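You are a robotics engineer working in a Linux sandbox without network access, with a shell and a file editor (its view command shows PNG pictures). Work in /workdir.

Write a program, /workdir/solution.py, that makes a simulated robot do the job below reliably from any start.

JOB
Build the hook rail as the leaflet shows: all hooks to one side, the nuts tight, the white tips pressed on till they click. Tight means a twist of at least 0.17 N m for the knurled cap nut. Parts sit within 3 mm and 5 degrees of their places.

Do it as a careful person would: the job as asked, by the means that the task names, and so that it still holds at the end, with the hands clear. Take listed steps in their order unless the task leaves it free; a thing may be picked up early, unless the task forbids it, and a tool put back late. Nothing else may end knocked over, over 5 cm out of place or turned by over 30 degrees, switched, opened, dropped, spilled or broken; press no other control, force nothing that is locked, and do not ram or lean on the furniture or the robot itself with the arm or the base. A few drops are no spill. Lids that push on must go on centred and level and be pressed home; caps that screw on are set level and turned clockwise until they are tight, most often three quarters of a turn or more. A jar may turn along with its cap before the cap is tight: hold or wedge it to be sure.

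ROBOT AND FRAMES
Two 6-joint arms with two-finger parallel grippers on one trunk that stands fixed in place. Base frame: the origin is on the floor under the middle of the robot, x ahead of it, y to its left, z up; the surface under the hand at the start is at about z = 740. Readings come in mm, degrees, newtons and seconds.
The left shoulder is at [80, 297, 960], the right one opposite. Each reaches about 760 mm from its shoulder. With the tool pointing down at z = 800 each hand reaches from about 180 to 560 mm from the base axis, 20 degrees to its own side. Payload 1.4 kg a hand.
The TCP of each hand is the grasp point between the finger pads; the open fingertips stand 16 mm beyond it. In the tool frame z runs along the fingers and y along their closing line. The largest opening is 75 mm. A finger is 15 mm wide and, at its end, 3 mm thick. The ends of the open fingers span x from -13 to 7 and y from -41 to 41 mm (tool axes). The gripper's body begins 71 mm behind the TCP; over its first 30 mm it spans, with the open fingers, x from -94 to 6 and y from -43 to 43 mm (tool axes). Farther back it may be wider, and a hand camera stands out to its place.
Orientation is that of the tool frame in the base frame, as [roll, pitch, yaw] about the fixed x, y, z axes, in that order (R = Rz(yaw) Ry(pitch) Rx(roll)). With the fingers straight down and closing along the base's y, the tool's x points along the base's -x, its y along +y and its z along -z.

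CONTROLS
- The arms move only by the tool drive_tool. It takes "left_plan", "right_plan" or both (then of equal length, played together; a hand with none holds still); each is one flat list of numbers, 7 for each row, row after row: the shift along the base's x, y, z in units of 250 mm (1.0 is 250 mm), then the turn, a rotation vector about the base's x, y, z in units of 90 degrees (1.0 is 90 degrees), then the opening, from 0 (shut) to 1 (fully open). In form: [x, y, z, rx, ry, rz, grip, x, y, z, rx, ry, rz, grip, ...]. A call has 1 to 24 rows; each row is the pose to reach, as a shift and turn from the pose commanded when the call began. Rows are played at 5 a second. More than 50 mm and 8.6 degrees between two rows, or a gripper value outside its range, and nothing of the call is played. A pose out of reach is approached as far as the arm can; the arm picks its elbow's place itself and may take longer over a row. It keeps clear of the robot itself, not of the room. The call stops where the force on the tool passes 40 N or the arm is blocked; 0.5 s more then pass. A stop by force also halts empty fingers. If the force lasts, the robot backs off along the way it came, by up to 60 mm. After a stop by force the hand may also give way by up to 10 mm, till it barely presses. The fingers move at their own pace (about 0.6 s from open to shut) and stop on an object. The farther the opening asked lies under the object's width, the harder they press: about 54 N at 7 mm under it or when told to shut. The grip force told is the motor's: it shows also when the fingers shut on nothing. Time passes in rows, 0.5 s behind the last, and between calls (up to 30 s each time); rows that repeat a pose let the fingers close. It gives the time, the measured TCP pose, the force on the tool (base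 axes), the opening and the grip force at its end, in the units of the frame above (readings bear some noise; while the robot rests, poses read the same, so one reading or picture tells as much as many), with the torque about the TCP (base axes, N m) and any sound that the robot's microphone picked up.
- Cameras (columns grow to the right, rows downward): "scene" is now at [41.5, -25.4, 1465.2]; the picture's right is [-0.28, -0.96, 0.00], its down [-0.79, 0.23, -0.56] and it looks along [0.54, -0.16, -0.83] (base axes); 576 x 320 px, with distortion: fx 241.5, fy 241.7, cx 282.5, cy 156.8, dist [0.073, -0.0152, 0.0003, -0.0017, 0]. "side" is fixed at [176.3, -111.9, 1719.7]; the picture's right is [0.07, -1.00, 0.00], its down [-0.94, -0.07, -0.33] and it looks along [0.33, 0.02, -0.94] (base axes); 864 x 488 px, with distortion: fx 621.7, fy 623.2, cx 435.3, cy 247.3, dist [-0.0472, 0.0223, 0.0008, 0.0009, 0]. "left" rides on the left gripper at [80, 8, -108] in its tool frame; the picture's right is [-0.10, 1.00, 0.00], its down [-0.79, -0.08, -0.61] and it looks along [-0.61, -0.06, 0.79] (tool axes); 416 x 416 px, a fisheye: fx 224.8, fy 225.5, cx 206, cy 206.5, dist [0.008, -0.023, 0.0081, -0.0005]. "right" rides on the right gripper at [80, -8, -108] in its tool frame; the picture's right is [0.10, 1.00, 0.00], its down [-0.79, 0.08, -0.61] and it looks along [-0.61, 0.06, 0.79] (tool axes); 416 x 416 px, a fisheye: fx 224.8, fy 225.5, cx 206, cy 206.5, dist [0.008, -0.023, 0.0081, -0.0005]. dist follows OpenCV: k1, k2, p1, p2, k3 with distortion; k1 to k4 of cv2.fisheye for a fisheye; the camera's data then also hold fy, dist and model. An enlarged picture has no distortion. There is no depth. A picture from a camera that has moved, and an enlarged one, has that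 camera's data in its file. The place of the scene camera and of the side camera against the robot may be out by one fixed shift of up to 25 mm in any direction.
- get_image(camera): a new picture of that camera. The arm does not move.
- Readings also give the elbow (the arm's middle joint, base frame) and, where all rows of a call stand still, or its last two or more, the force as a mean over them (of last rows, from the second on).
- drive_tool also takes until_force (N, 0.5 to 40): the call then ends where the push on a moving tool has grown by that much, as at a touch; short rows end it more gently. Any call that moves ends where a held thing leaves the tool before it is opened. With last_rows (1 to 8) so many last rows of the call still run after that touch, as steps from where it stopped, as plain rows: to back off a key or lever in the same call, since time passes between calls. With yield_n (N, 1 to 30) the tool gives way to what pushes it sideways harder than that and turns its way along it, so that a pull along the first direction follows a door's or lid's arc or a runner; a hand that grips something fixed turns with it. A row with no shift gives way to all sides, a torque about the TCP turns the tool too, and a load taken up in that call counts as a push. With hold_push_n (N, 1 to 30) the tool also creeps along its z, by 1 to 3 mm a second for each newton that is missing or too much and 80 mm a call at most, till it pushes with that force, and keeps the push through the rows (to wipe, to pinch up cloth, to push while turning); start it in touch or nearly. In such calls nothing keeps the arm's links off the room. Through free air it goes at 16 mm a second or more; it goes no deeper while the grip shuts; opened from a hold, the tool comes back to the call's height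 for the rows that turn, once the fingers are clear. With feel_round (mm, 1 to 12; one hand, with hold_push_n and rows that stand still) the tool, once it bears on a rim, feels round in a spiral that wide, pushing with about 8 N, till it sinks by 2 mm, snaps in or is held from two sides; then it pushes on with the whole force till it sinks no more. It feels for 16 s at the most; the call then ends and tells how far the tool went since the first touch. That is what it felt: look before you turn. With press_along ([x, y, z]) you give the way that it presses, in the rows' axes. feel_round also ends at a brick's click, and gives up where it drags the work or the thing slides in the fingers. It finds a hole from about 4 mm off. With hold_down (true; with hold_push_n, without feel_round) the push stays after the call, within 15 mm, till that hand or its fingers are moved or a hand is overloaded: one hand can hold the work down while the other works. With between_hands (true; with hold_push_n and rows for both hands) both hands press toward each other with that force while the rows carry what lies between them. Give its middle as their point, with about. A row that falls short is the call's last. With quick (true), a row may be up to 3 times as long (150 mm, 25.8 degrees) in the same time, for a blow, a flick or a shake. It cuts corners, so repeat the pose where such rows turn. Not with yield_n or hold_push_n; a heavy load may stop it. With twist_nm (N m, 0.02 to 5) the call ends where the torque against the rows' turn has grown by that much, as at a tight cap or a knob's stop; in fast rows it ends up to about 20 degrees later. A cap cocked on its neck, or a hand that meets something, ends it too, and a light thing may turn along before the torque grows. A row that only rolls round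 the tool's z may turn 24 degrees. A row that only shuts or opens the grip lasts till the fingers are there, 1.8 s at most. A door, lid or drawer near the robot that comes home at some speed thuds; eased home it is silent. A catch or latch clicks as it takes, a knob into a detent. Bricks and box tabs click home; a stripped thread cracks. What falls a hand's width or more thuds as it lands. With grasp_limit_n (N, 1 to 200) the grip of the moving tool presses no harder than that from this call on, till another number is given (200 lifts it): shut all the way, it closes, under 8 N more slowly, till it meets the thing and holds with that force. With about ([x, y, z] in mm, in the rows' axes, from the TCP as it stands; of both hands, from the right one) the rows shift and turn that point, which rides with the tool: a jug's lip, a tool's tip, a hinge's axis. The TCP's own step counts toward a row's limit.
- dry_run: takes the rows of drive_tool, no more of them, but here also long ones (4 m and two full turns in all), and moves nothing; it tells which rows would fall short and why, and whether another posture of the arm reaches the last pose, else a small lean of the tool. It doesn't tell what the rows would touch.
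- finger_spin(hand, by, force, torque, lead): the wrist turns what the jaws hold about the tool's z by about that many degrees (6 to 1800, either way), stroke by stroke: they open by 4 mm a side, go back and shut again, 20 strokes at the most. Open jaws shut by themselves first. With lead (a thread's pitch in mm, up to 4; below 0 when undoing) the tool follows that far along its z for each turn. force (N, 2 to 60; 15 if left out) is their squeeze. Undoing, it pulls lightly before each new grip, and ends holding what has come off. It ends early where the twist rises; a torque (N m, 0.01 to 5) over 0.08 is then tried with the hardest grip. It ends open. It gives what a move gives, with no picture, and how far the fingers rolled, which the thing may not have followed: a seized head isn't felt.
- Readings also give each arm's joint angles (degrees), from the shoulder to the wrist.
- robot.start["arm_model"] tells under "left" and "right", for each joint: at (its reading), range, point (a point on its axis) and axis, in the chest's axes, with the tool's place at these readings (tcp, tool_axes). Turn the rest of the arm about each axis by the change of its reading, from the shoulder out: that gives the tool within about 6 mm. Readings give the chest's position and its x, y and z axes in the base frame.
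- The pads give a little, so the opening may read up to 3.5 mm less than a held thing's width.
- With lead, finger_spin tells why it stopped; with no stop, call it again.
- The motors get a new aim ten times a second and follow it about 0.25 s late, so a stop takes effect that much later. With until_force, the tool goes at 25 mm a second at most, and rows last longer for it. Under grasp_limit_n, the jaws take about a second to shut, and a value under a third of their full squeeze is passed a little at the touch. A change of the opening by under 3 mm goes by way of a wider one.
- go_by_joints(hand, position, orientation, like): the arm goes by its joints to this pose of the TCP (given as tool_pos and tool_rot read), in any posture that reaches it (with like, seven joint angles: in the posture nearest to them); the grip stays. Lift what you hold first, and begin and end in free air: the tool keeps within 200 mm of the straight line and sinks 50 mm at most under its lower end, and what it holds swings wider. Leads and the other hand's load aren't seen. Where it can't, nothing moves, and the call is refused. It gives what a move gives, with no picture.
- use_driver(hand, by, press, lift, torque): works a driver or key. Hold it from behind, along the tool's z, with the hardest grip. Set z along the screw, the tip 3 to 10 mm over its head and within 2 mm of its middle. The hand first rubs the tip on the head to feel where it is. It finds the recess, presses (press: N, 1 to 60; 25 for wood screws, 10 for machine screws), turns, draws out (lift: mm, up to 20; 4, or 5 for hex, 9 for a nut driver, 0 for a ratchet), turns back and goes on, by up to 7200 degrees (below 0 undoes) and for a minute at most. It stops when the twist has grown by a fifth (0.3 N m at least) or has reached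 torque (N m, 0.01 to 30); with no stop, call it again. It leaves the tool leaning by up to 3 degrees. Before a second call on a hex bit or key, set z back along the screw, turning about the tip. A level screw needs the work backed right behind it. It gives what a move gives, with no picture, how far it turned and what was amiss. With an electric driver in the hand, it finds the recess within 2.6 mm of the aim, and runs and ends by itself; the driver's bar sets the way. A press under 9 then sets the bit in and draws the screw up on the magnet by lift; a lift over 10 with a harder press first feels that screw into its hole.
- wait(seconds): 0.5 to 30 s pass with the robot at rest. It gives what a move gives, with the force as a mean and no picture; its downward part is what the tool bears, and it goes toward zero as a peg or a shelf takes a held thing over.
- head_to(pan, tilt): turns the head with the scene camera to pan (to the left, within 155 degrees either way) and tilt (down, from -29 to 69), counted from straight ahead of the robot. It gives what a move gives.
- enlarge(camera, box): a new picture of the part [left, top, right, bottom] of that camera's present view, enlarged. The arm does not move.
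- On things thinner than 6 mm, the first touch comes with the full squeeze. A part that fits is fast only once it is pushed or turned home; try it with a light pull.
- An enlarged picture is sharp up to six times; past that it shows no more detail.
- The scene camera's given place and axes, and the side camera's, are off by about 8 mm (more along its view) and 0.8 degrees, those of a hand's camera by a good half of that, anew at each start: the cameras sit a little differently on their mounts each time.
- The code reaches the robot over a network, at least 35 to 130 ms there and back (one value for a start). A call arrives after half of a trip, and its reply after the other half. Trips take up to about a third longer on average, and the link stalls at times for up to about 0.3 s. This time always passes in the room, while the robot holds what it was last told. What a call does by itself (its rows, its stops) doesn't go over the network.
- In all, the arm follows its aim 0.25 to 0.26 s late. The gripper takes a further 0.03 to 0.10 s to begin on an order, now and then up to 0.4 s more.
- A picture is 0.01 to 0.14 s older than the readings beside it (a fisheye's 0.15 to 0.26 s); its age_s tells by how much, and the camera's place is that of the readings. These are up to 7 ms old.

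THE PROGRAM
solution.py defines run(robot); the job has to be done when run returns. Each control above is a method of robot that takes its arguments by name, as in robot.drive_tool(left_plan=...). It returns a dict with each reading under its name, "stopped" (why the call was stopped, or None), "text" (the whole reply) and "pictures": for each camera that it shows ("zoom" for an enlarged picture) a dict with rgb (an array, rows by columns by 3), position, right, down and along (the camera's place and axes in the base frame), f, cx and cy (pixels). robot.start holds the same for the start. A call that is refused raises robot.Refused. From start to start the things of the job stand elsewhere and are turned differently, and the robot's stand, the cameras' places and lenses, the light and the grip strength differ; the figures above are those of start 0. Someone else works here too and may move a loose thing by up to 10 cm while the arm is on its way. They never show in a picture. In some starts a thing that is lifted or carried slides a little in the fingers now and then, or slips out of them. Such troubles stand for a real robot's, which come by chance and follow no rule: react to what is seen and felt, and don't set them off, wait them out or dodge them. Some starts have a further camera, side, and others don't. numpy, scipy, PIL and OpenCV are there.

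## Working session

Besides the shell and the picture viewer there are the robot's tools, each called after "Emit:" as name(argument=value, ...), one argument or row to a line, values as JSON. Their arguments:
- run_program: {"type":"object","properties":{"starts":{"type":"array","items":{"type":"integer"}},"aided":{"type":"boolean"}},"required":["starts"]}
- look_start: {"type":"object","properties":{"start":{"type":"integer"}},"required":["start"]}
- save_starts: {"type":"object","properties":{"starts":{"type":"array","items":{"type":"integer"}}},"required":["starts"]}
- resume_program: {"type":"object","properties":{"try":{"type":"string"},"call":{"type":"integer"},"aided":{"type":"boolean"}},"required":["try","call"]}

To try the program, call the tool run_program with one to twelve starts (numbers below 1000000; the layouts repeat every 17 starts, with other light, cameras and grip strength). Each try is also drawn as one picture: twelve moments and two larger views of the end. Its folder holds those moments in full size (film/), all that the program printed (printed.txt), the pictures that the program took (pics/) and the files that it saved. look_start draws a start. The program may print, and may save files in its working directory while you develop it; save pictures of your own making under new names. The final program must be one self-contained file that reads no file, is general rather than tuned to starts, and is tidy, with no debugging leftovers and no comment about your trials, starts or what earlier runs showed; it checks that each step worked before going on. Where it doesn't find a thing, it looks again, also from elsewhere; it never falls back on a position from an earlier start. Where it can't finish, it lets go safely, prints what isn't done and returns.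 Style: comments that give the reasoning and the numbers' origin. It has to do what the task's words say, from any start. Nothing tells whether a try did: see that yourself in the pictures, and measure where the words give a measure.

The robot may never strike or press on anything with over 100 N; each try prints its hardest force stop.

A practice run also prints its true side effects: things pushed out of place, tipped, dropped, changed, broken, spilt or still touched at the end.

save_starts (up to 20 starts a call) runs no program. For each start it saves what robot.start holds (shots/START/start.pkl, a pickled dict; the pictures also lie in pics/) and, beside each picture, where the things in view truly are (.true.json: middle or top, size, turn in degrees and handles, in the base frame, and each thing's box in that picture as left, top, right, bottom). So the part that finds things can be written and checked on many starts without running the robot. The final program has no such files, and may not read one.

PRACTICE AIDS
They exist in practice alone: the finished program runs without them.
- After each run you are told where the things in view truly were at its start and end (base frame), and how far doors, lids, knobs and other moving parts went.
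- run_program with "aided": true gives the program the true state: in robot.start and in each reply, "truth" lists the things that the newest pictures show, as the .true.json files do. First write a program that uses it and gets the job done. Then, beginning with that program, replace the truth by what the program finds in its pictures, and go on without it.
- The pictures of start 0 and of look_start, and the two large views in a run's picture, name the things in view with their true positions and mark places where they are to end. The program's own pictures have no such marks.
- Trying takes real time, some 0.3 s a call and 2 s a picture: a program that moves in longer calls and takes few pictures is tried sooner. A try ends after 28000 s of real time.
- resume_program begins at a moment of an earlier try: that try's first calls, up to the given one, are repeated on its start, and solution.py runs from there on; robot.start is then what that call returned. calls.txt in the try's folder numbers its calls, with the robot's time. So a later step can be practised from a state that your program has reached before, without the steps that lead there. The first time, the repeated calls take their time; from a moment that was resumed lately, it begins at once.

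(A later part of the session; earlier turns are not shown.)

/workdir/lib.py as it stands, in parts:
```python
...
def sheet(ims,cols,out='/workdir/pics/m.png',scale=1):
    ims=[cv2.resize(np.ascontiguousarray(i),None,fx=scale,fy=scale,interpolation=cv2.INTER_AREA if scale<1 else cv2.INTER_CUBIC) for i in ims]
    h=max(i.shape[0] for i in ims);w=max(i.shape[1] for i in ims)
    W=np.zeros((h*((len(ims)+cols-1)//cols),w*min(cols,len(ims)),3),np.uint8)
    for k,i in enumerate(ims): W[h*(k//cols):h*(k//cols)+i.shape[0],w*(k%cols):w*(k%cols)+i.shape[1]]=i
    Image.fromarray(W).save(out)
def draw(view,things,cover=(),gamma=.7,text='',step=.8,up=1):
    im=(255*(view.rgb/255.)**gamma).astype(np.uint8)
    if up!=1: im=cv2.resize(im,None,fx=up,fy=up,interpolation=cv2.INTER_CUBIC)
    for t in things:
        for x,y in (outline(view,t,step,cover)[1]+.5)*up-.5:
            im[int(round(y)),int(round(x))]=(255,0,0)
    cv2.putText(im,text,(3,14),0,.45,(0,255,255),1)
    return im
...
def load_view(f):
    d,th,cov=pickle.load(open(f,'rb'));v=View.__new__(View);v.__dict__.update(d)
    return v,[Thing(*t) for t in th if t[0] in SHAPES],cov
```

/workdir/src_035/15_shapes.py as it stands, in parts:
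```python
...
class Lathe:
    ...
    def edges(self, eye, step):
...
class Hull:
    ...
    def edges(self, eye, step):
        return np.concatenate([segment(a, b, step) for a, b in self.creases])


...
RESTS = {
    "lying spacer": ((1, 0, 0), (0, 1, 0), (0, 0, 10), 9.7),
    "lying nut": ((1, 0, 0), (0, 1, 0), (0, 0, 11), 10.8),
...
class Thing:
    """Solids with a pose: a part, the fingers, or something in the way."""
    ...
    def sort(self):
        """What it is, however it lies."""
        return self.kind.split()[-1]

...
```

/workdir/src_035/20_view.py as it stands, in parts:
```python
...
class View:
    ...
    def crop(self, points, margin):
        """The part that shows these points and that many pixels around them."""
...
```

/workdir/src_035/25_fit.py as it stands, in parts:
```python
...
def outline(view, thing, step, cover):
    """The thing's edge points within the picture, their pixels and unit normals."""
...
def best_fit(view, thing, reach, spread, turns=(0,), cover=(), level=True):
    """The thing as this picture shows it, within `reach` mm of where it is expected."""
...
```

```bash
cd /workdir && grep -v "route\|settle\|^table\|^     " runs/035_start140/log.txt | sed -n 1,150p | cut -c1-190
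```

```text
survey 9.80 bar 517 -132, hook 590 -371, hook 338 -517, hook 306 -323, hook 330 -270, nut 506 148, nut 482 100, nut 440 41, spacer 379 -32, spacer 337 -18, spacer 331 -124, spacer 242 -257, 
fingers right [-1.  -3.4  0.3] 0.37
fingers right [-1.2 -3.3  0.9] [ 0.3  0.  -0.3] 0.51
cal right [0.4 0.3 0.7 0.6 0.7 0.7 0.6 1.7 0.4 0.8 0.8 0.5 0.7 1.1 0.5 0.6 0.6 0.8 0.4 0.9]
cal [ 0.1 -0.2  0.8  2.7 -0.5 -4.   4.2 10.8 -0.3 -0.2 -0.5  0.   0.4  0.4  0.3  0.2 -0.2 -1. ] [ 435.6 -280.7  740.5] [0.4 0.3 0.7 0.9 0.7 0.7 1.  1.6 0.6 0.8 0.6 0.7 0.7 1.  0.6 0.9 0.6 1.
fingers left [ 3.3 -1.6  2.1] 0.45
fingers left [ 3.3 -1.5  2.2] [ 0.1 -0.1  0. ] 0.56
cal left [0.9 0.4 0.2 0.5 0.7 0.9 0.4 0.4 0.5 1.6 2.  0.4 0.2]
cal [  0.1   0.4   0.1  -0.1  -0.3   0.7 -10.8  14.5   3.9  -0.3  -0.   -0.1   0.4   0.2  -0.1   0.4  -0.    0. ] [ 435.6 -280.7  740.5] [0.9 0.4 0.2 0.5 0.7 0.9 0.4 0.4 0.4 1.5 2.2 0.4 0.1]
STATE cal 114.90 call 111 {'drive_tool': [63, 138.00000000000003], 'head_to': [1, 0.7], 'get_image': [3, 4.5], 'enlarge': [44, 53.3]}
== examine nut [312.5  87.2 740. ] right 198.10
  found 1 nut [315.7  86.6 740.6] 0.00
  found 0 [] [] []
== fetch spacer 0 0.00 0 spacer right 2.50 [ 241.7 -257.4  740. ] [ 434.4 -153.2  748.5] 20.57 206.70
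look spacer [-0.4  2.7  0.6] 0.00 0.79
look spacer [ 0.8 -1.1  0.8] 0.00 0.78
shut 17.80 [ 1.4  0.2 -0.4] [-0.9 -0.7 -1.3]
held 17.80 [-1.5  0.   0.7] [-0.3  1.6 -0. ] 0.84
SETBACK a spacer has slipped out of the hand 226.40
follow [ 0.  -0.9 -0.5] 0.28 0.56
survey 234.30 bar 517 -133, hook 590 -371, hook 338 -517, hook 306 -323, hook 330 -270, nut 506 148, nut 482 100, nut 440 41, nut 316 87, spacer 379 -32, spacer 337 -18, spacer 331 -124, tip
== fetch spacer 0 0.00 0 spacer right 2.50 [ 331.3 -124.4  740. ] [ 434.4 -153.2  748.5] 20.57 234.30
look spacer [ 0.2  1.2 -0.3] 0.00 0.77
look spacer [ 0.6 -0.8 -0. ] 0.00 0.83
shut 17.80 [-0.9 -0.1  0.8] [-0.5 -0.1 -0.6]
held 17.80 [-0.6  0.  -0.2] [-0.4  1.6 -0.1] 0.90
held 17.80 [-0.   0.   0.1] [-0.   0.1  0. ] 0.86
pin [ 0.6 -0.3  0.3] 0.60
touch 2.64 [1.7 1.2 2.9]
peck 0 0 depth 29.60 [-0.4 -0.2] [3.2 0.5 1.1]
shake 30.09 [-0.2  0.1] [-0.5 -0.1  1.8]
shake 29.87 [-0.1  0.2] [-2.9  0.2  1.2]
shake 29.82 [-0.6  0.6] [-0.7 -1.4  2.2]
shake 29.81 [-0.3 -0.6] [0.6 0.2 2.7]
shake 29.93 [-0.2  0.6] [-0.8 -1.   1.6]
shake 29.83 [-0.8  1.2] [1.7 0.7 2.5]
shake 29.92 [-0.4  0.1] [-1.1  0.   1.4]
shake 30.00 [-0.3  0.7] [0.4 0.2 2.7]
shake 29.92 [-0.1  0.8] [3.  1.1 4.2]
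SETBACK a spacer sticks on its way down 303.00
follow [ 0.3  0.3 -0.5] 0.31 0.57
survey 320.00 bar 517 -132, hook 590 -371, hook 338 -517, hook 306 -323, hook 330 -270, nut 506 148, nut 482 100, nut 440 41, nut 316 87, spacer 379 -32, spacer 337 -18, tip 588 -37, tip 391
== examine spacer [ 331.8 -124.2  740. ] right 337.30
  found 1 spacer [ 332.1 -124.2  740.2] 0.00
  found 0 [] [] []
== fetch spacer 0 0.00 0 spacer right 2.50 [ 332.1 -124.2  740.2] [ 434.9 -153.4  748.5] 20.43 337.30
look spacer [ 0.  -0.1 -0.4] 0.00 0.76
look spacer [0.9 0.  0.2] 0.00 0.79
shut 17.80 [-0.7  0.   2.4] [-0.3  0.2 -0.5]
held 17.80 [-0.9  0.   1. ] [-0.3  1.7 -0. ] 0.94
held 17.80 [-0.1  0.   0.2] [0. 0. 0.] 0.85
pin [ 0.6 -0.2  0.5] 0.70
touch 2.94 [-0.5  0.1  2.2]
peck 0 0 depth 29.61 [-0.5  0.1] [-2.2 -1.5  2.1]
shake 29.90 [-1.2  0.8] [0.8 0.4 2.9]
shake 29.83 [-0.9  0.5] [0.7 0.2 2. ]
shake 29.86 [-0.8  0.5] [ 0.6 -0.4  2.8]
shake 29.80 [-0.7  0.1] [ 0.4 -0.2  3.1]
shake 29.97 [-0.5  0.4] [2.6 1.1 2.5]
shake 29.85 [-0.5  1.1] [ 0.1 -0.8  1.4]
shake 29.96 [-0.5  0.7] [ 0.9 -0.3  2.7]
shake 29.60 [-0.4  0.1] [3.  1.2 1.7]
shake 29.90 [-0.3  0.1] [0.4 0.4 1.7]
SETBACK a spacer sticks on its way down 407.70
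follow [ 0.1  1.4 -0.5] 0.17 0.54
survey 425.00 bar 517 -132, hook 590 -371, hook 338 -517, hook 306 -323, hook 330 -270, nut 506 148, nut 482 100, nut 440 41, nut 316 87, spacer 379 -32, spacer 337 -18, tip 588 -37, tip 391
== examine spacer [ 332.6 -123.8  740. ] right 442.50
  found 1 spacer [ 333.6 -124.1  740. ] 0.00
  found 0 [] [] []
== fetch spacer 0 0.00 0 spacer right 2.50 [ 333.6 -124.1  740. ] [ 435.5 -153.6  748.5] 20.29 442.50
look spacer [ 0.2 -0.1 -0.1] 0.00 0.76
look spacer [ 0.1 -0.3 -0.2] 0.00 0.83
shut 17.60 [-0.8 -0.1  0.4] [0.5 0.3 0.1]
held 17.60 [-0.7  0.   0.5] [-0.4  1.8 -0. ] 0.92
held 17.60 [-0.1  0.   0.2] [0.  0.1 0. ] 0.87
pin [0.2 0.4 0.2] 0.69
touch 2.76 [ 0.3 -0.3  2.1]
peck 0 0 depth 29.49 [-0.2  0.6] [2.4 1.9 3.6]
shake 29.67 [0.1 0.1] [3.3 1.5 3. ]
shake 29.58 [-0.3  1.1] [1.9 1.3 2. ]
shake 29.62 [-0.1 -0.2] [0.1 0.1 2.3]
shake 29.55 [-0.1 -0.1] [-1.4 -0.3  0.4]
shake 29.63 [0.  0.5] [1.3 0.9 2.8]
shake 29.83 [-0.2  0.6] [ 1.6 -0.2  2.8]
shake 29.73 [0.  0.3] [ 0.1 -0.8  2. ]
shake 29.83 [ 0.1 -0.2] [1.1 1.  2.5]
shake 29.61 [0.4 0.3] [0.4 0.  1.3]
SETBACK a spacer sticks on its way down 512.60
follow [ 0.5 -0.5 -0.5] 0.27 0.56
survey 529.80 bar 517 -133, hook 590 -371, hook 338 -517, hook 306 -323, hook 330 -270, nut 506 148, nut 482 100, nut 440 41, nut 316 87, spacer 379 -32, spacer 337 -18, tip 588 -37, tip 391
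== examine spacer [ 333.2 -125.3  740. ] right 547.00
  found 1 spacer [ 334.1 -125.4  739.9] 0.00
  found 0 [] [] []
== fetch spacer 0 0.00 0 spacer right 2.50 [ 334.1 -125.4  739.9] [ 435.6 -153.3  748.5] 20.25 547.00
look spacer [ 0.3 -0.3 -0.2] 0.00 0.76
look spacer [-0.1 -0.1  0.2] 0.00 0.85
shut 17.60 [-0.7 -0.7  0.5] [-0.4  0.2 -1.1]
held 17.60 [-1.  -0.   0.7] [-0.4  1.6 -0. ] 0.90
held 17.60 [-0.1  0.   0.2] [-0.   0.1 -0. ] 0.87
pin [1.  0.2 0.1] 0.69
touch 2.65 [-1.8 -1.3  1.6]
peck 0 0 depth 29.65 [-0.2 -0.3] [-0.8 -1.   2.1]
shake 29.77 [-0.1 -0.1] [2.  1.3 4.2]
shake 29.76 [-0.2  0.6] [1.7 0.3 2. ]
shake 29.75 [-0.4  0.4] [0.2 0.3 3.9]
shake 29.69 [-0.1 -0.3] [ 1.8 -0.3  3.5]
shake 29.77 [0.1 0.1] [-1.8 -0.8  2.2]
shake 29.71 [0.1 0.2] [2.2 1.3 2. ]
shake 29.64 [-0.1  0.1] [-0.1  0.1  2.3]
shake 29.54 [-0.  -0.2] [ 0.1 -0.1  1.7]
shake 29.63 [0.2 0.2] [2.9 0.8 2.8]
SETBACK a spacer sticks on its way down 619.00
follow [ 0.8  1.6 -0.5] 0.15 0.58
survey 636.20 bar 517 -131, hook 590 -371, hook 338 -517, hook 306 -323, hook 330 -270, nut 506 148, nut 482 100, nut 440 41, nut 316 87, spacer 379 -32, spacer 337 -18, tip 588 -37, tip 391
== examine spacer [ 334.5 -126.6  740. ] right 654.10
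  found 1 spacer [ 335.3 -127.5  740. ] -0.00
  found 0 [] [] []
== fetch spacer 0 0.00 0 spacer right 2.50 [ 335.3 -127.5  740. ] [ 436.6 -153.2  748.5] 20.02 654.10
look spacer [ 0.5 -0.1 -0.1] 0.00 0.75
look spacer [-0.6  0.9 -0.1] 0.00 0.82
shut 17.60 [ 0.  -0.4  0.1] [-0.  -0.  -1.3]
held 17.60 [-1.8 -0.   1.8] [-0.2  1.8  0. ] 0.87
held 17.60 [-0.2  0.   0.4] [-0.1  0.1 -0. ] 0.78
pin [1.  0.2 0.2] 0.61
touch 2.73 [-0.8  0.4  2.8]
peck 0 0 depth 29.72 [-0.5 -0.3] [-0.6 -0.2  1.2]
shake 29.54 [ 0.  -0.7] [-1.1 -0.3  1.1]
shake 29.62 [-0.5  0.6] [-0.8 -0.2  2.2]
shake 29.68 [-0.7 -0. ] [1.2 0.7 3. ]
shake 29.38 [-0.4 -0.4] [-2.2 -1.3  0.1]
shake 29.76 [-0.2 -0.4] [-0.3  0.1  1.2]
shake 29.79 [-0.7  0.5] [3.1 2.1 3.2]
shake 29.22 [-0.7  0.3] [ 0.9  0.3 -0.1]
shake 29.87 [-0.2 -0.2] [1.4 0.7 3.5]
shake 29.98 [-0.6  0.9] [ 0.7 -0.9  2. ]
SETBACK a spacer sticks on its way down 724.90
follow [ 0.7  0.1 -0.5] 0.43 0.55
survey 742.40 bar 517 -132, hook 590 -371, hook 338 -517, hook 306 -323, hook 330 -270, nut 506 148, nut 482 100, nut 440 41, nut 316 87, spacer 379 -32, spacer 337 -18, tip 588 -37, tip 391
== examine spacer [ 334.5 -127.   740. ] right 762.10
  found 1 spacer [ 335.4 -128.2  739.9] 0.00
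  found 0 [] [] []
== fetch spacer 0 0.00 0 spacer right 2.50 [ 335.4 -128.2  739.9] [ 437.5 -153.   748.5] 19.79 762.10
look spacer [-0.1  1.2 -0.2] 0.00 0.76
look spacer [-0.2 -0.5 -0.2] 0.00 0.85
shut 17.60 [-0.4 -0.5  3.4] [-0.3 -0.6 -0.7]
held 17.60 [-1.1  0.   0.4] [-0.4  1.7 -0. ] 0.92
held 17.60 [-0.1  0.1  0.1] [-0.   0.1 -0. ] 0.83
pin [ 0.7 -0.3  0.2] 0.57
touch 2.65 [0.2 0.9 1.7]
peck 0 0 depth 29.75 [-0.6 -0.1] [1.6 1.2 2.5]
```

```bash
cd /workdir && ls runs/035_start140/*.jpg | sed -n 36,75p | xargs -n1 basename | tr '\n' ' '; grep -n "sweep\|SETBACK" runs/035_start140/log.txt | sed -n 12,36p | cut -c1-150; cat mont.py | head -20
```

```text
v035_stud.jpg v036_id.jpg v037_id.jpg v038_id.jpg v039_id.jpg v040_spacer.jpg v041_spacer.jpg v042_spacer.jpg v043_map.jpg v044_spacer.jpg v045_spacer.jpg v046_spacer.jpg v047_spacer.jpg v048_stud.jpg v049_map.jpg v050_id.jpg v051_id.jpg v052_id.jpg v053_id.jpg v054_spacer.jpg v055_spacer.jpg v056_spacer.jpg v057_spacer.jpg v058_stud.jpg v059_map.jpg v060_id.jpg v061_id.jpg v062_id.jpg v063_id.jpg v064_spacer.jpg v065_spacer.jpg v066_spacer.jpg v067_spacer.jpg v068_stud.jpg v069_map.jpg v070_id.jpg v071_id.jpg v072_id.jpg v073_id.jpg v074_spacer.jpg 679:SETBACK a spacer sticks on its way down 1526.80
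730:SETBACK a spacer sticks on its way down 1632.00
809:== sweep [ 210. -300.  740.] right [('nut', array([ 131., -328.,  740.]))]
813:== sweep [210. -80. 740.] right []
817:== sweep [210. 140. 740.] left []
820:== sweep [210. 360. 740.] left []
824:== sweep [ 210. -520.  740.] right []
827:== sweep [ 210. -740.  740.] right []
830:== sweep [ 420. -740.  740.] right [('hook', array([ 455., -878.,  740.])), ('hook', array([ 309., -881.,  740.]))]
845:== sweep [ 420. -520.  740.] right []
848:== sweep [ 420. -300.  740.] right [('spacer', array([ 254., -148.,  740.])), ('spacer', array([ 254., -220.,  740.]))]
863:== sweep [420. -80. 740.] right []
867:== sweep [420. 140. 740.] left []
870:== sweep [420. 360. 740.] left []
873:== sweep [630. 400. 740.] left [('hook', array([532., 432., 740.]))]
882:== sweep [630. 230. 740.] left []
886:== sweep [630.  10. 740.] right []
889:== sweep [ 630. -210.  740.] right []
892:== sweep [ 630. -430.  740.] right []
895:== sweep [ 630. -650.  740.] right []
1147:SETBACK no spacer is to be found 2278.60
1155:== sweep [ 210. -300.  740.] right [('nut', array([ 173., -198.,  740.]))]
1164:== sweep [210. -80. 740.] right [('spacer', array([ 174., -101.,  740.])), ('nut', array([102.,  43., 740.])), ('nut', array([ 64.,  36., 740.]))
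1177:== sweep [210. 140. 740.] left []
1180:== sweep [210. 360. 740.] left []
import sys
from PIL import Image, ImageDraw
def mont(files,out,cols=3,scale=1.0):
    ims=[Image.open(f).convert('RGB') for f in files]
    ims=[i.resize((int(i.width*scale),int(i.height*scale)),Image.LANCZOS) for i in ims]
    w=max(i.width for i in ims);h=max(i.height for i in ims)
    W=Image.new('RGB',(w*min(cols,len(ims)),h*((len(ims)+cols-1)//cols)))
    for k,(i,f) in enumerate(zip(ims,files)):
        ImageDraw.Draw(i).text((2,2),f.split('/')[-1][:-4],fill=(255,255,0))
        W.paste(i,(w*(k%cols),h*(k//cols)))
    W.save(out)
if __name__=='__main__':
    mont(sys.argv[3:],'/workdir/pics/m.png',int(sys.argv[1]),float(sys.argv[2]))
```

```bash
cd /workdir/runs/035_start140 && python3 - <<'EOF'
import sys;sys.path.insert(0,'/workdir')
from lib import *
v,_,_=load_view('v043_map.pkl')
c=v.crop(np.array([[436,-153,748.],[436,-400,748.]]),90)
a=(255*(np.clip(c.rgb,0,255)/255.)**.6).astype(np.uint8)
ims=[a]
for n in ('v047_spacer','v048_stud'):
    v,_,_=load_view(n+'.pkl');ims.append((255*(np.clip(v.rgb,0,255)/255.)**.6).astype(np.uint8))
import glob
for p in sorted(glob.glob('v*_map.pkl')):
    v,_,_=load_view(p)
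    if v.pos[2]<1100 and abs(v.pos[1]+100)<160 and 280<v.pos[0]<480 and len(ims)<6: ims.append((255*(np.clip(v.rgb,0,255)/255.)**.6).astype(np.uint8));print(p,v.pos)
sheet(ims,3)
EOF
```

```text
v231_map.pkl [ 351.66284843 -126.19532633  992.76006057]
v239_map.pkl [ 468.66450262 -236.41564784  949.34216383]
v311_map.pkl [ 352.49611095 -125.47870425  992.54374825]
```

View /workdir/pics/m.png

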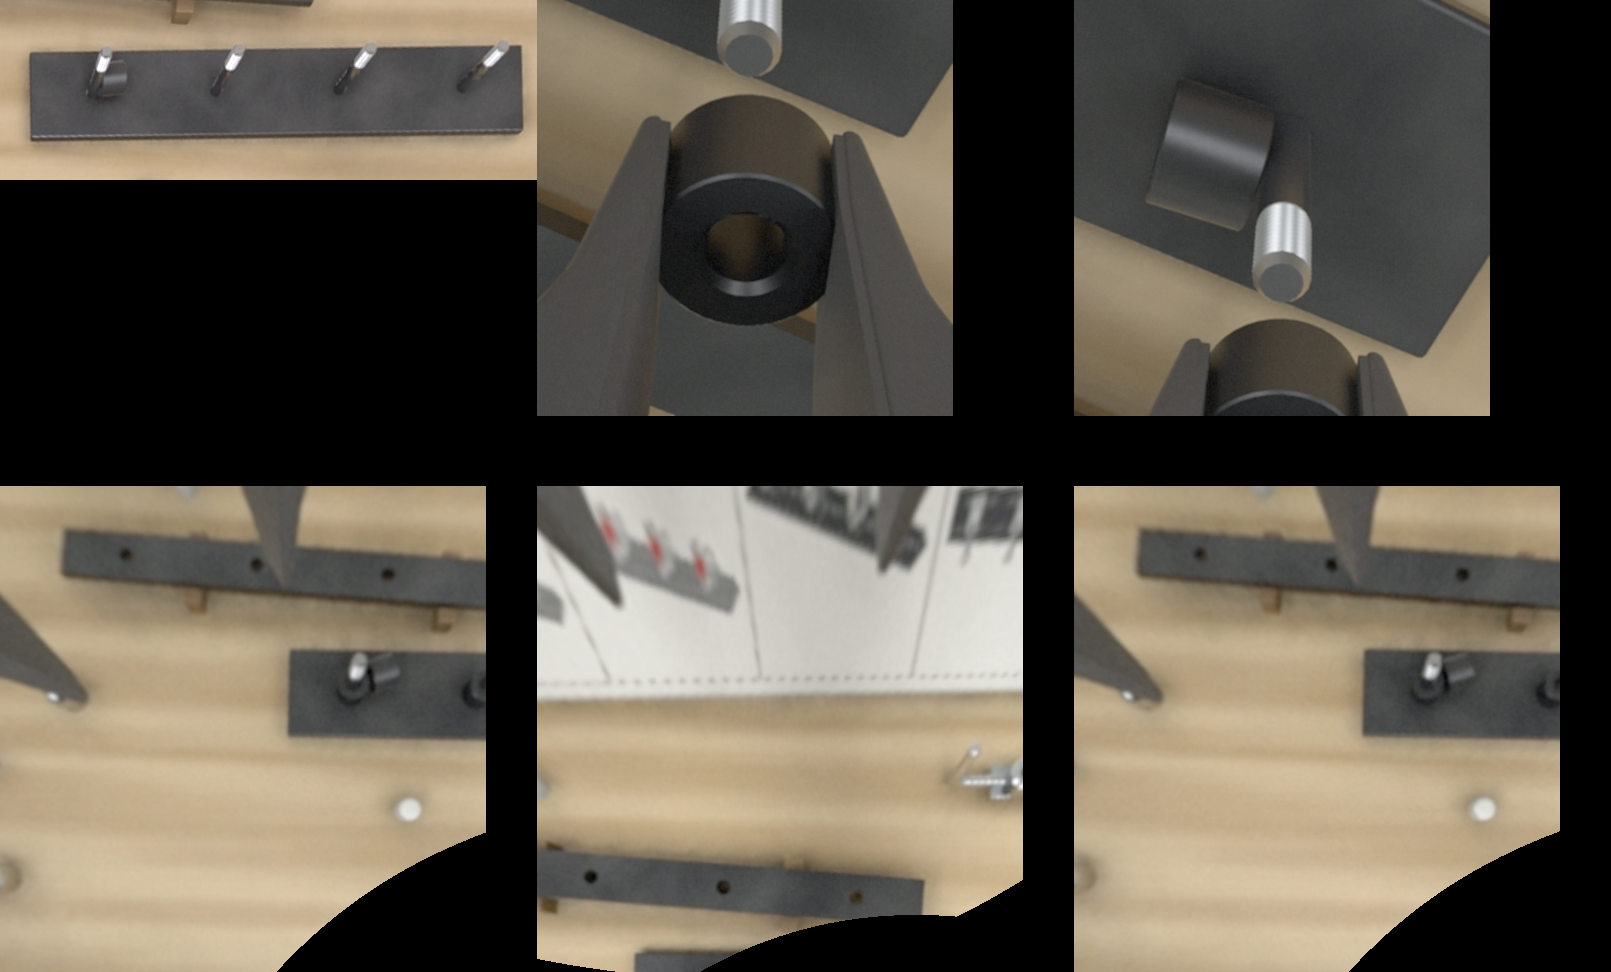

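```bash
cd /workdir && cat > th.py <<'EOF'
from lib import *
import time
ims=[]
for p in sorted(glob.glob('runs/035_start140/v*_stud.pkl'))[33:50:2]:
    v,th,cov=load_view(p)
    t=th[0];res=[];t0=time.time()
    for kind in ('spacer','lying spacer'):
        for x in (-14,14):
            for y in (-28,0,28):
                g=Thing(kind,t.pos+[x,y,8])
                r=best_fit(v,g,20,[2,2,1,0,0,4*(kind!='spacer')],range(0,180,6) if kind!='spacer' else (0,),[t])
                r.n=len(outline(v,r,1,[t])[0])/len(r.edges(v.pos,1)[0])
                res.append(r)
    res.sort(key=lambda r:-r.match*r.n)
    print(p[-14:],round(time.time()-t0,1),[(r.kind[0],(r.pos-t.pos).round().tolist(),round(float(r.match),2),round(r.n,2)) for r in res[:4]])
    ims.append(draw(v,res[:1],[t],text=p[-14:]))
sheet(ims[:9],3,scale=.8)
EOF
OMP_NUM_THREADS=1 python3 th.py; grep -n "2[12][0-9]\.[0-9] s" runs/035_start140/calls.txt | head -20
```

```text
/v088_stud.pkl 1.0 [('l', [-5.0, -15.0, 8.0], 0.33, 1.0), ('s', [-0.0, -14.0, 8.0], 0.27, 0.97), ('s', [-2.0, -14.0, 8.0], 0.24, 0.99), ('l', [14.0, -10.0, 8.0], 0.22, 0.84)]
/v108_stud.pkl 0.9 [('l', [-4.0, -17.0, 8.0], 0.33, 1.0), ('s', [6.0, -19.0, 8.0], 0.28, 1.0), ('l', [12.0, -18.0, 8.0], 0.26, 1.0), ('s', [4.0, -20.0, 8.0], 0.21, 1.0)]
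/v113_stud.pkl 0.9 [('l', [-2.0, 14.0, 8.0], 0.22, 0.81), ('l', [2.0, -2.0, 8.0], 0.26, 0.6), ('l', [10.0, 12.0, 8.0], 0.18, 0.72), ('l', [-5.0, -10.0, 8.0], 0.14, 0.93)]
/v115_stud.pkl 0.9 [('l', [-4.0, -15.0, 8.0], 0.19, 0.72), ('l', [-1.0, 7.0, 8.0], 0.16, 0.51), ('l', [11.0, -9.0, 8.0], 0.11, 0.7), ('s', [12.0, 16.0, 8.0], 0.07, 0.61)]
/v117_stud.pkl 0.9 [('l', [-22.0, -1.0, 8.0], 0.3, 0.99), ('l', [0.0, -16.0, 8.0], 0.21, 1.0), ('l', [6.0, -9.0, 8.0], 0.17, 0.85), ('s', [15.0, 13.0, 8.0], 0.07, 0.61)]
/v119_stud.pkl 0.9 [('l', [-21.0, 0.0, 8.0], 0.38, 1.0), ('l', [-22.0, -9.0, 8.0], 0.23, 0.96), ('l', [-9.0, 10.0, 8.0], 0.15, 0.96), ('l', [11.0, 9.0, 8.0], 0.15, 0.84)]
/v121_stud.pkl 1.0 [('l', [6.0, -16.0, 8.0], 0.75, 1.0), ('l', [2.0, -19.0, 8.0], 0.31, 1.0), ('s', [-1.0, -19.0, 8.0], 0.26, 1.0), ('s', [8.0, -18.0, 8.0], 0.26, 1.0)]
/v123_stud.pkl 0.9 [('l', [-0.0, 16.0, 8.0], 0.36, 0.91), ('l', [-4.0, -0.0, 8.0], 0.34, 0.67), ('l', [-1.0, -1.0, 8.0], 0.36, 0.6), ('s', [-1.0, 16.0, 8.0], 0.15, 1.0)]
/v125_stud.pkl 0.9 [('l', [1.0, 15.0, 8.0], 0.3, 0.81), ('l', [-2.0, -1.0, 8.0], 0.36, 0.59), ('s', [29.0, 30.0, 8.0], 0.23, 0.85), ('l', [1.0, -2.0, 8.0], 0.35, 0.5)]
123:123 211.4 s drive_tool
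124:124 214.4 s drive_tool
125:125 214.4 s enlarge
126:126 215.5 s drive_tool
127:127 218.4 s drive_tool
128:128 218.5 s enlarge
129:129 220.4 s drive_tool
130:130 221.4 s drive_tool
131:131 223.2 s drive_tool
132:132 223.2 s enlarge
133:133 226.4 s drive_tool
134:134 227.4 s drive_tool
135:135 228.9 s drive_tool
702:702 1211.8 s drive_tool
703:703 1215.0 s drive_tool
704:704 1216.3 s drive_tool
705:705 1217.3 s drive_tool
706:706 1218.6 s drive_tool
707:707 1223.8 s drive_tool
708:708 1224.9 s head_to
```

View /workdir/pics/m.png

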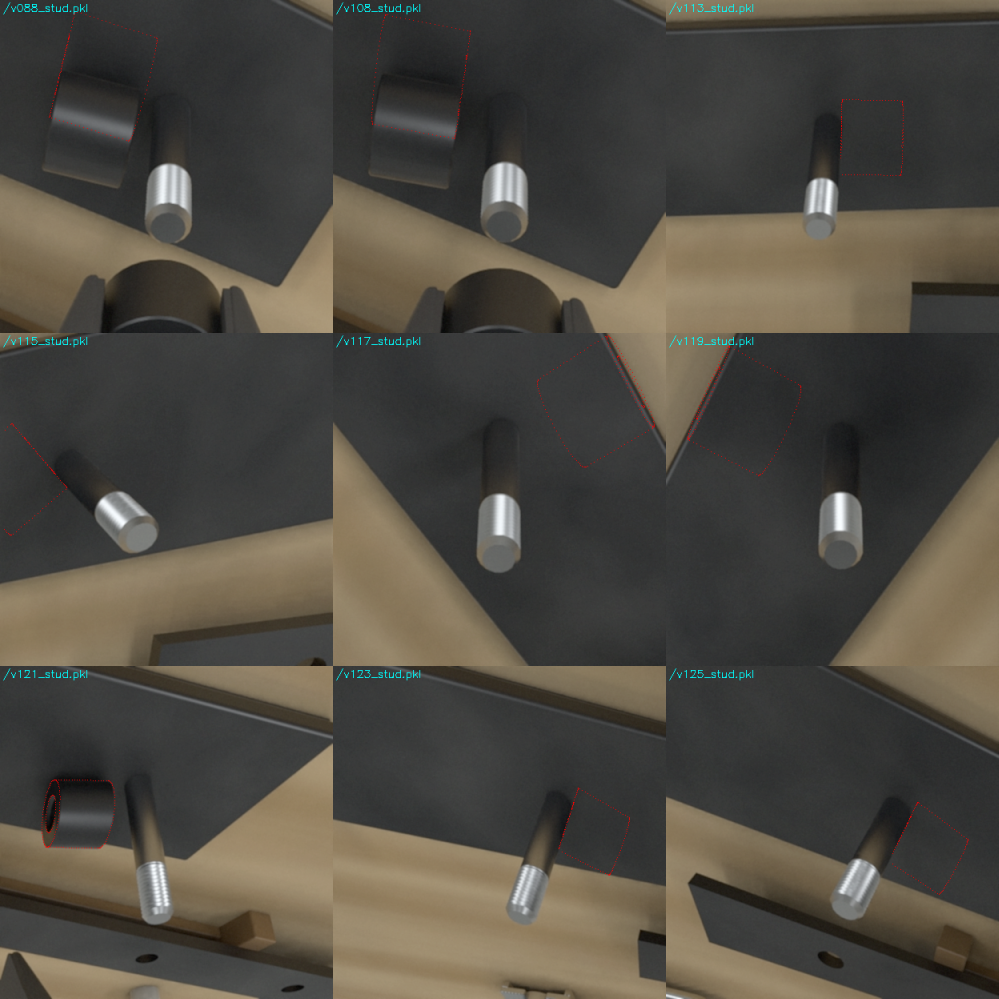

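```bash
cd /workdir && wc -l src/*.py && diff -r src src_035 && cat src/60_job.py
```

```text
   116 src/10_kin.py
   238 src/15_shapes.py
    54 src/20_view.py
   163 src/25_fit.py
   216 src/30_survey.py
   321 src/40_arm.py
   294 src/50_plan.py
   314 src/60_job.py
   223 src/65_hands.py
   326 src/70_build.py
    11 src/80_run.py
  2276 total


# ---------------------------------------------------------------- knowing where things are

# Hand poses for the calibration: stud, yaw against the arm's own direction, tilt, and the
# TCP's height over the stud. They differ in each wrist joint, to tell the errors apart.
TEST_POSES = dict(right=[(2, 0, 0, 90), (3, 0, 0, 35), (3, 70, 5, 45), (2, -60, 5, 45), (1, 0, 30, 40),
                         (0, 0, 22, 35), (2, 0, -10, 40)],
                  left=[(0, 0, 15, 110), (0, 35, 25, 50), (0, -20, 35, 40), (0, -55, 5, 45), (0, 10, 0, 35)])
# Where the fingertips feel for the table: bearing and distance from the arm's base, and tilt.
TOUCH_SPOTS = dict(right=[(35, 570, 35), (45, 430, 0), (20, 230, 0), (-30, 400, 0), (-15, 570, 35)],
                   left=[(-15, 430, 0), (-35, 280, 0), (-5, 550, 35)])
STUD_SPOT = 50.0 * UP        # in the stud's bright thread, which is what a fit goes by
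# Where a hand looks for a missing part, each picture showing 150 mm all round: first
# along the board, which hides that strip from the head, then all over the table.
BY_BOARD = [(210, y) for y in (-300, -80, 140, 360, -520)]
SWEEP = (BY_BOARD + [(210, -740)] + [(420, y) for y in (-740, -520, -300, -80, 140, 360)]
         + [(630, y) for y in (400, 230, 10, -210, -430, -650)])
# The rest under the bar: two blocks and the batten between them.
BAR_REST = [block((-26, 26), (y - 8, y + 8), (-14, 0)) for y in (-85, 85)] + [block((-9, 9), (-85, 85), (-14, -9))]


class Eyes(Workplace):
    """Finds things with the head camera and the hands' cameras."""

    def __init__(self, robot):
        super().__init__()
        self.robot = robot
        self.right, self.left = Arm(robot, "right"), Arm(robot, "left")
        self.head_error = None
        self.sides = itertools.cycle((0, 0, 60, 0, -60))      # so that a second close look differs from the first

    def travel(self, arm, target, opening=None):
        """Go there, with the other arm out of the way."""
        self.park(self.left if arm is self.right else self.right)
        if arm.play(self.route(arm, target), opening=opening):
            raise Setback("the %s hand was stopped on its way" % arm.side)

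    def park(self, arm):
        """Out to its own side, clear of the other arm and of the head camera's view."""
        outward = 85.0 * np.sign(arm.base[1])
        target = arm.base * [1, 1, 0] + flat(outward) * 290 + UP * 1020, attitude(outward, 12)
        if norm(arm.goal[0] - target[0]) > 60:
            if arm.play(self.route(arm, target) if self.plate else arm.arc(arm.goal, target)):
                raise Setback("the %s hand was stopped on its way" % arm.side)

    def head_map(self):
        self.park(self.left)
        self.park(self.right)
        self.robot.head_to(pan=-12 + next(self.sides) / 12, tilt=60)          # at the middle of the tiles
        lens = View(self.robot.get_image(camera="scene")["pictures"]["scene"])
        boxes = [lens.box(np.array([(x, y, z) for x in xs for y in ys for z in (TABLE, TABLE + 20)]), 96)
                 for xs in TILE_XS for ys in TILE_YS]
        tiles = [View(self.robot.enlarge(camera="scene", box=box)["pictures"]["zoom"]) for box in boxes]
        if self.head_error is None:
            plate = Survey(tiles).strip("plate", 62, TABLE)
            if plate is None:
                raise Setback("the wall plate is not in sight")
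            self.head_error = plate.pos[2] - TABLE
        for tile in tiles:
            tile.pos = tile.pos - UP * self.head_error
        return Survey(tiles)

    def survey(self):
        """Bring the list of things up to date with the head camera."""
        self.map, first = self.head_map(), self.plate is None
        level = lambda thing, height: thing.at(self.map.ground(self.map.view.pixels(thing.pos), height))
        if first:
            plate = self.map.strip("plate", 62, TABLE)
            if plate is None:
                raise Setback("the wall plate is not in sight")
            self.plate = level(plate, TABLE)
        else:
            found = self.map.follow(self.plate, self.fitted)
            log("follow", found.pos - self.plate.pos, found.yaw - self.plate.yaw, found.match)
            # The hand's own sightings are the more exact, unless the plate has been moved since.
            if norm(found.world(STUD_PLACES) - self.plate.world(STUD_PLACES)).max() > 6:
                self.move_plate(found.at(np.r_[found.pos[:2], self.plate.pos[2]]))
        self.leaflet = self.map.leaflet() or self.leaflet
        self.forget(lambda part: part.sort == "bar")
        bar = self.wanted("bar") and self.map.strip("bar", 33, BAR_LIES)
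        if bar:
            self.blocks = self.blocks or [Thing("rest", level(bar, BAR_LIES).pos, bar.axes, BAR_REST)]
            on_rest = (np.abs(level(bar, BAR_LIES).seen_from(self.blocks[0].pos, self.blocks[0].axes).pos) < (26, 80, 9)).all()
            bar = level(bar, BAR_LIES) if first or on_rest and bar.match > 0.75 else None
        if self.wanted("bar") and self.blocks and not bar:
            between_both = self.plate.at((self.plate.pos + self.blocks[0].pos) / 2)
            fixed = [self.plate] + self.fitted + self.blocks + ([self.leaflet] if self.leaflet else [])
            bar = self.map.fallen_bar(between_both, fixed)
        self.loose += [bar] if bar else []
        # At first all parts stand upright; one that turns up later may have fallen.
        for guess in map(self.map.part, self.strangers(self.map)):
            (self.loose if first and guess.match > 0.45 else self.doubtful).append(guess)
        log("survey", self.right.reply["time_s"], " ".join("%s %.0f %.0f," % (p.kind, *p.pos[:2]) for p in sorted(self.loose, key=lambda p: p.kind)), "doubtful", " ".join("%s %.0f %.0f," % (p.kind, *p.pos[:2]) for p in self.doubtful), self.plate.pos)
        show(self.map.view, self.things(), "map")

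    def forget(self, test):
        self.loose = [part for part in self.loose if not test(part)]
        self.doubtful = [part for part in self.doubtful if not test(part)]

    def strangers(self, scene, cover=()):
        """The patches in this map that no known thing accounts for. Parts that have gone are forgotten."""
        parts = [part for part in self.loose + self.doubtful if part.sort != "bar"
                 and scene.view.shows(scene.view.pixels(part.skin)).all()]
        known = [thing for thing in self.things() if thing not in parts] + list(cover)
        rest = scene.grey & ~silhouette(scene.view, known)
        for part in parts:
            # Pictures of different cameras disagree by up to 10 mm. What is hidden stays on the list.
            seen = scene.overlay(rest, part, 12)
            if max(seen.match, scene.overlay(scene.grey, part, 0).match) < 0.2:
                log("gone", part.kind, part.pos)
                self.forget(lambda other: other is part)
            else:
                known.append(seen)
        return scene.blobs(known)

    def viewpoint(self, point, height, aside):
        """An arm that can look at this point of the table, and its poses for that."""
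        side = next(self.sides)
        for arm in sorted((self.right, self.left), key=lambda arm: arm.strain(point) + 150 * (arm is self.left)):
            poses = self.vantage(arm, point, height, aside, side)
            if poses:
                return arm, poses
        return None, []

    def cover(self, arm, view, point, but=None):
        """What may hide something at that point in this view."""
        return [arm.fingers_in(view)] + [other for other in self.things(but) if other.kind != "plate"
                                         and other.gap(np.array([point, view.pos])).min() < 120]

    def examine(self, guess):
        """Have a close look at a doubtful thing, and put what lies there on the list of parts."""
        if guess.sort == "bar":          # only the head camera shows all of it
            self.survey()
            return
        point = guess.skin.mean(0) * [1, 1, 0] + TABLE * UP
        arm, poses = self.viewpoint(point, 60, 25)
        views = []
        for pose in poses:
            self.travel(arm, pose, opening=FULL_OPENING)
            arm.settle(*pose)
            views.append(arm.close_view(point + 10 * UP, 55))
        self.forget(lambda part: part is guess)
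        log("== examine", guess.kind, point, arm and arm.side, self.right.reply["time_s"])
        if not views:
            return
        scene = Survey(views[:1], point[:2] - 130, point[:2] + 130)
        self.forget(lambda part: part in self.doubtful and norm((part.skin.mean(0) - point)[:2]) < 25)
        for _ in range(3):               # parts that touch make one patch
            near = [patch for patch in self.strangers(scene, [arm.fingers_in(views[0])])
                    if norm((scene.ground(patch, TABLE + 10) - point)[:, :2]).min() < 25]
            covers = [[thing for thing in self.cover(arm, view, point) if thing not in self.doubtful] for view in views]
            part = near and scene.recognise(max(near, key=len), views, covers)
            log("  found", len(near), part and part.kind, part and part.pos, part and part.yaw)
            show(views[0], [part] if part else [], "id")
            show(views[1], [part] if part else [], "id")
            if not part:
                break
            self.forget(lambda other: other.sort != "bar" and part.gap(other.skin).min() < -2)
            self.loose.append(part)

    def known_parts(self):
        """The parts on the table, once all doubts are cleared up."""
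        while self.doubtful:
            self.examine(self.doubtful[0])
        return self.loose

    def scan(self, x, y):
        """Look round this point of the table for things that are not on the lists."""
        point = np.array([x, y, TABLE])
        arm, poses = self.viewpoint(point, 130, 0)
        if poses:
            self.travel(arm, poses[0], opening=FULL_OPENING)
            arm.settle(*poses[0])
            view = arm.wide_view()
            scene = Survey([view], point[:2] - 170, point[:2] + 170)
            self.doubtful += map(scene.part, self.strangers(scene, [arm.fingers_in(view)]))
            log("== sweep", point, arm.side, [(p.kind, p.pos.round()) for p in self.doubtful])
            show(scene.view, self.things(), "map")

    def take_stock(self, sort):
        """Look about until a part of this sort is known."""
        def found():
            return any(part.sort == sort for part in self.known_parts())

        def mistaken(parts):
            for part in parts:
                if not found() and part in self.loose and part.sort != "bar":
                    self.examine(part)
            return found()

        if found():
            return
        # From afar one kind can pass for another, most often a nut that mirrors a lamp for a tip.
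        surplus = [part for part in self.loose
                   if sum(other.sort == part.sort for other in self.loose) > self.wanted(part.sort)]
        if mistaken(surplus + [part for part in self.loose if (sort, part.kind) == ("nut", "tip") and part not in surplus]):
            return
        self.survey()
        for point in SWEEP:
            if not found() and sort != "bar":
                self.scan(*point)
        if not mistaken(self.loose[:] if sort != "bar" else []):
            raise Missing("no %s is to be found" % sort)

    def look(self, arm, thing, reach, spread, turns=(0,), but=None, level=True, cover=()):
        """Find the thing in an enlarged picture, within `reach` mm of where it is expected."""
        view = arm.close_view(thing.skin, reach + 4)
        cover = [*cover, *self.cover(arm, view, thing.pos, but)]
        found = best_fit(view, thing, reach, spread, turns, cover, level)
        show(view, [found], thing.kind, cover)
        return found

    def sight_part(self, arm, part, reach, spread, turns=0, but=None, level=True):
        """Like look, for any part; the bar is too long for one picture."""
        if part.sort == "bar":
            leaning = np.array([0, 0, 1, 1.5, 2]) * (part.kind == "fallen bar")
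            return self.look_along(arm, part, reach, [*spread + leaning, 1.0], level)
        if part.kind in ROUND:
            return self.look(arm, part, reach, spread + [0], (0,), but, level)
        return self.look(arm, part, reach, spread + [3], range(-turns, turns + 1, 2), but, level)

    def look_along(self, arm, bar, reach, spread, level):
        """Find the bar from pictures of each hole in sight."""
        spots = [spot for spot in bar.world(STUD_PLACES + 6 * UP) if arm.sees(spot)]
        if not spots:
            return bar.at(bar.pos)
        spots.sort(key=lambda spot: norm(spot - arm.lens.pos))
        views = [arm.close_view(spot, reach + 20) for spot in spots]
        cover = [arm.fingers_in(views[0])]
        rough = search(views[0], bar, reach, grain=0.5, cover=cover, level=level)
        # The nearest picture places one hole; the others turn the bar about that hole:
        # on the table about the upright, in the hand about the closing line.
        pivot = rough.pos + spots[0] - bar.pos
        swings = from_rotvec(np.outer(np.arange(-6, 6.1, 0.5), UP / 2 if level else bar.axes[:, 0]))
        trials = [rough.at(pivot + swing @ (rough.pos - pivot), swing @ rough.axes) for swing in swings]
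        if len(views) > 1:
            rough = max(trials, key=lambda trial: sum(search(view, trial, 0.8, cover=cover, level=False).match
                                                      for view in views[1:]))
        found = refine(views, refine(views, rough, spread, cover=cover), spread, cover=cover, prior=bar)
        found.view = views[0]
        for view in views:
            show(view, [found], bar.kind, cover)
        return found

    def find_mount(self, arm):
        """Find out how the hand's camera sits. The black fingertips show best against bare wood, which there
        is beside the plate. Half their outline or more matches when both are found, a third with only one."""
        arm.mount, tries = arm.told_mount, []
        for bearing in (-25, -50, 0, 25):
            pose = arm.base * [1, 1, 0] + flat(bearing) * 280 + UP * (TABLE + 170), attitude(bearing)
            self.travel(arm, pose, opening=FULL_OPENING)
            tries.append(arm.find_fingers())
            if tries[-1][0] > 0.46:
                break
        match, mount = max(tries, key=lambda found: found[0])
        if match < 0.3:
            raise Setback("the %s camera does not show its fingers" % arm.side)
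        arm.mount = mount

    def feel_table(self, arm):
        """Touch the table at some bare spots. The studs stand in one line, and leave open how it leans about that."""
        points, room = self.open_table()
        for bearing, reach, tilt in TOUCH_SPOTS[arm.side]:
            costs = norm((points - arm.base - flat(bearing) * reach)[:, :2]) + 5 * np.maximum(50 - room, 0)
            for point in points[np.argsort(costs)[:30]]:
                axes = attitude(heading(point - arm.base), tilt)
                pos = point - UP * (PAD @ axes[2]).min()
                above = pos + 30 * UP, axes
                if arm.slack(*above) > 6 and arm.clearance([(pos, axes), above], 10, self.things()) > 20:
                    self.travel(arm, above, opening=10)
                    arm.touch_table(pos)
                    break

    def calibrate(self, arm):
        """Look at the studs from several sides, and work out from that where the hand truly is.
        The right hand also improves on the plate's place; the left goes by that."""
        play = 2.4 if arm is self.right else 0.15
        surveyed, arm.sightings, arm.touches = self.plate, [], []
        arm.errors = np.r_[np.zeros(6), self.right.errors[6:9] * (arm is self.left), np.zeros(9)]
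        self.find_mount(arm)
        for index, yaw, tilt, height in TEST_POSES[arm.side]:
            pos = self.plate.world(STUD_PLACES[index]) + UP * (STUD_TOP + height)
            outward = unit((pos - arm.base) * [1, 1, 0])
            axes = attitude(heading(outward) + yaw, tilt)
            poses = [(pos - mm * outward, axes) for mm in range(0 if arm.sightings else 60, 300, 10)]
            pose = next((pose for pose in poses if arm.slack(*pose) > 12
                         and arm.clearance([pose], FULL_OPENING, self.things()) > 15), None)
            if pose is None:
                continue
            self.travel(arm, pose, opening=FULL_OPENING)
            arm.settle(*pose)
            if not arm.sightings:
                # The studs are all alike, so first the plate's ends have to tell which is which.
                view = arm.wide_view()
                rough = search(view, self.plate, 70, range(-6, 7, 2), 1.5, 3, [arm.fingers_in(view)] + self.fitted)
                show(view, [rough], "plate")
                for spot in STUD_PLACES[[0, 3]] + STUD_SPOT:
                    arm.sight(view, rough.world(spot), spot, 1.5)
                self.move_plate(arm.calibrate(surveyed, play))
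            for place in STUD_PLACES:
                stud = Thing("stud", self.plate.world(place))
                if arm.sees(stud.world(STUD_SPOT)):
                    found = self.look(arm, stud, 14, [3, 3, 1, 2, 2, 0])
                    if found.match > 0.35:
                        arm.sight(found.view, found.world(STUD_SPOT), place + STUD_SPOT, 0.12)
            self.move_plate(arm.calibrate(surveyed, play))
        log("cal", arm.side, arm.misfits)
        # Sightings that agree miss by under 4 times their doubt.
        if np.sum(np.less(arm.misfits[2:], 4)) < max(len(arm.misfits) / 2 - 1, len(TEST_POSES[arm.side]) - 2):
            raise Setback("the %s hand's looks at the studs disagree" % arm.side)
        self.feel_table(arm)
        self.move_plate(arm.calibrate(surveyed, play))
        log("cal", arm.errors, self.plate.pos, arm.misfits)
```

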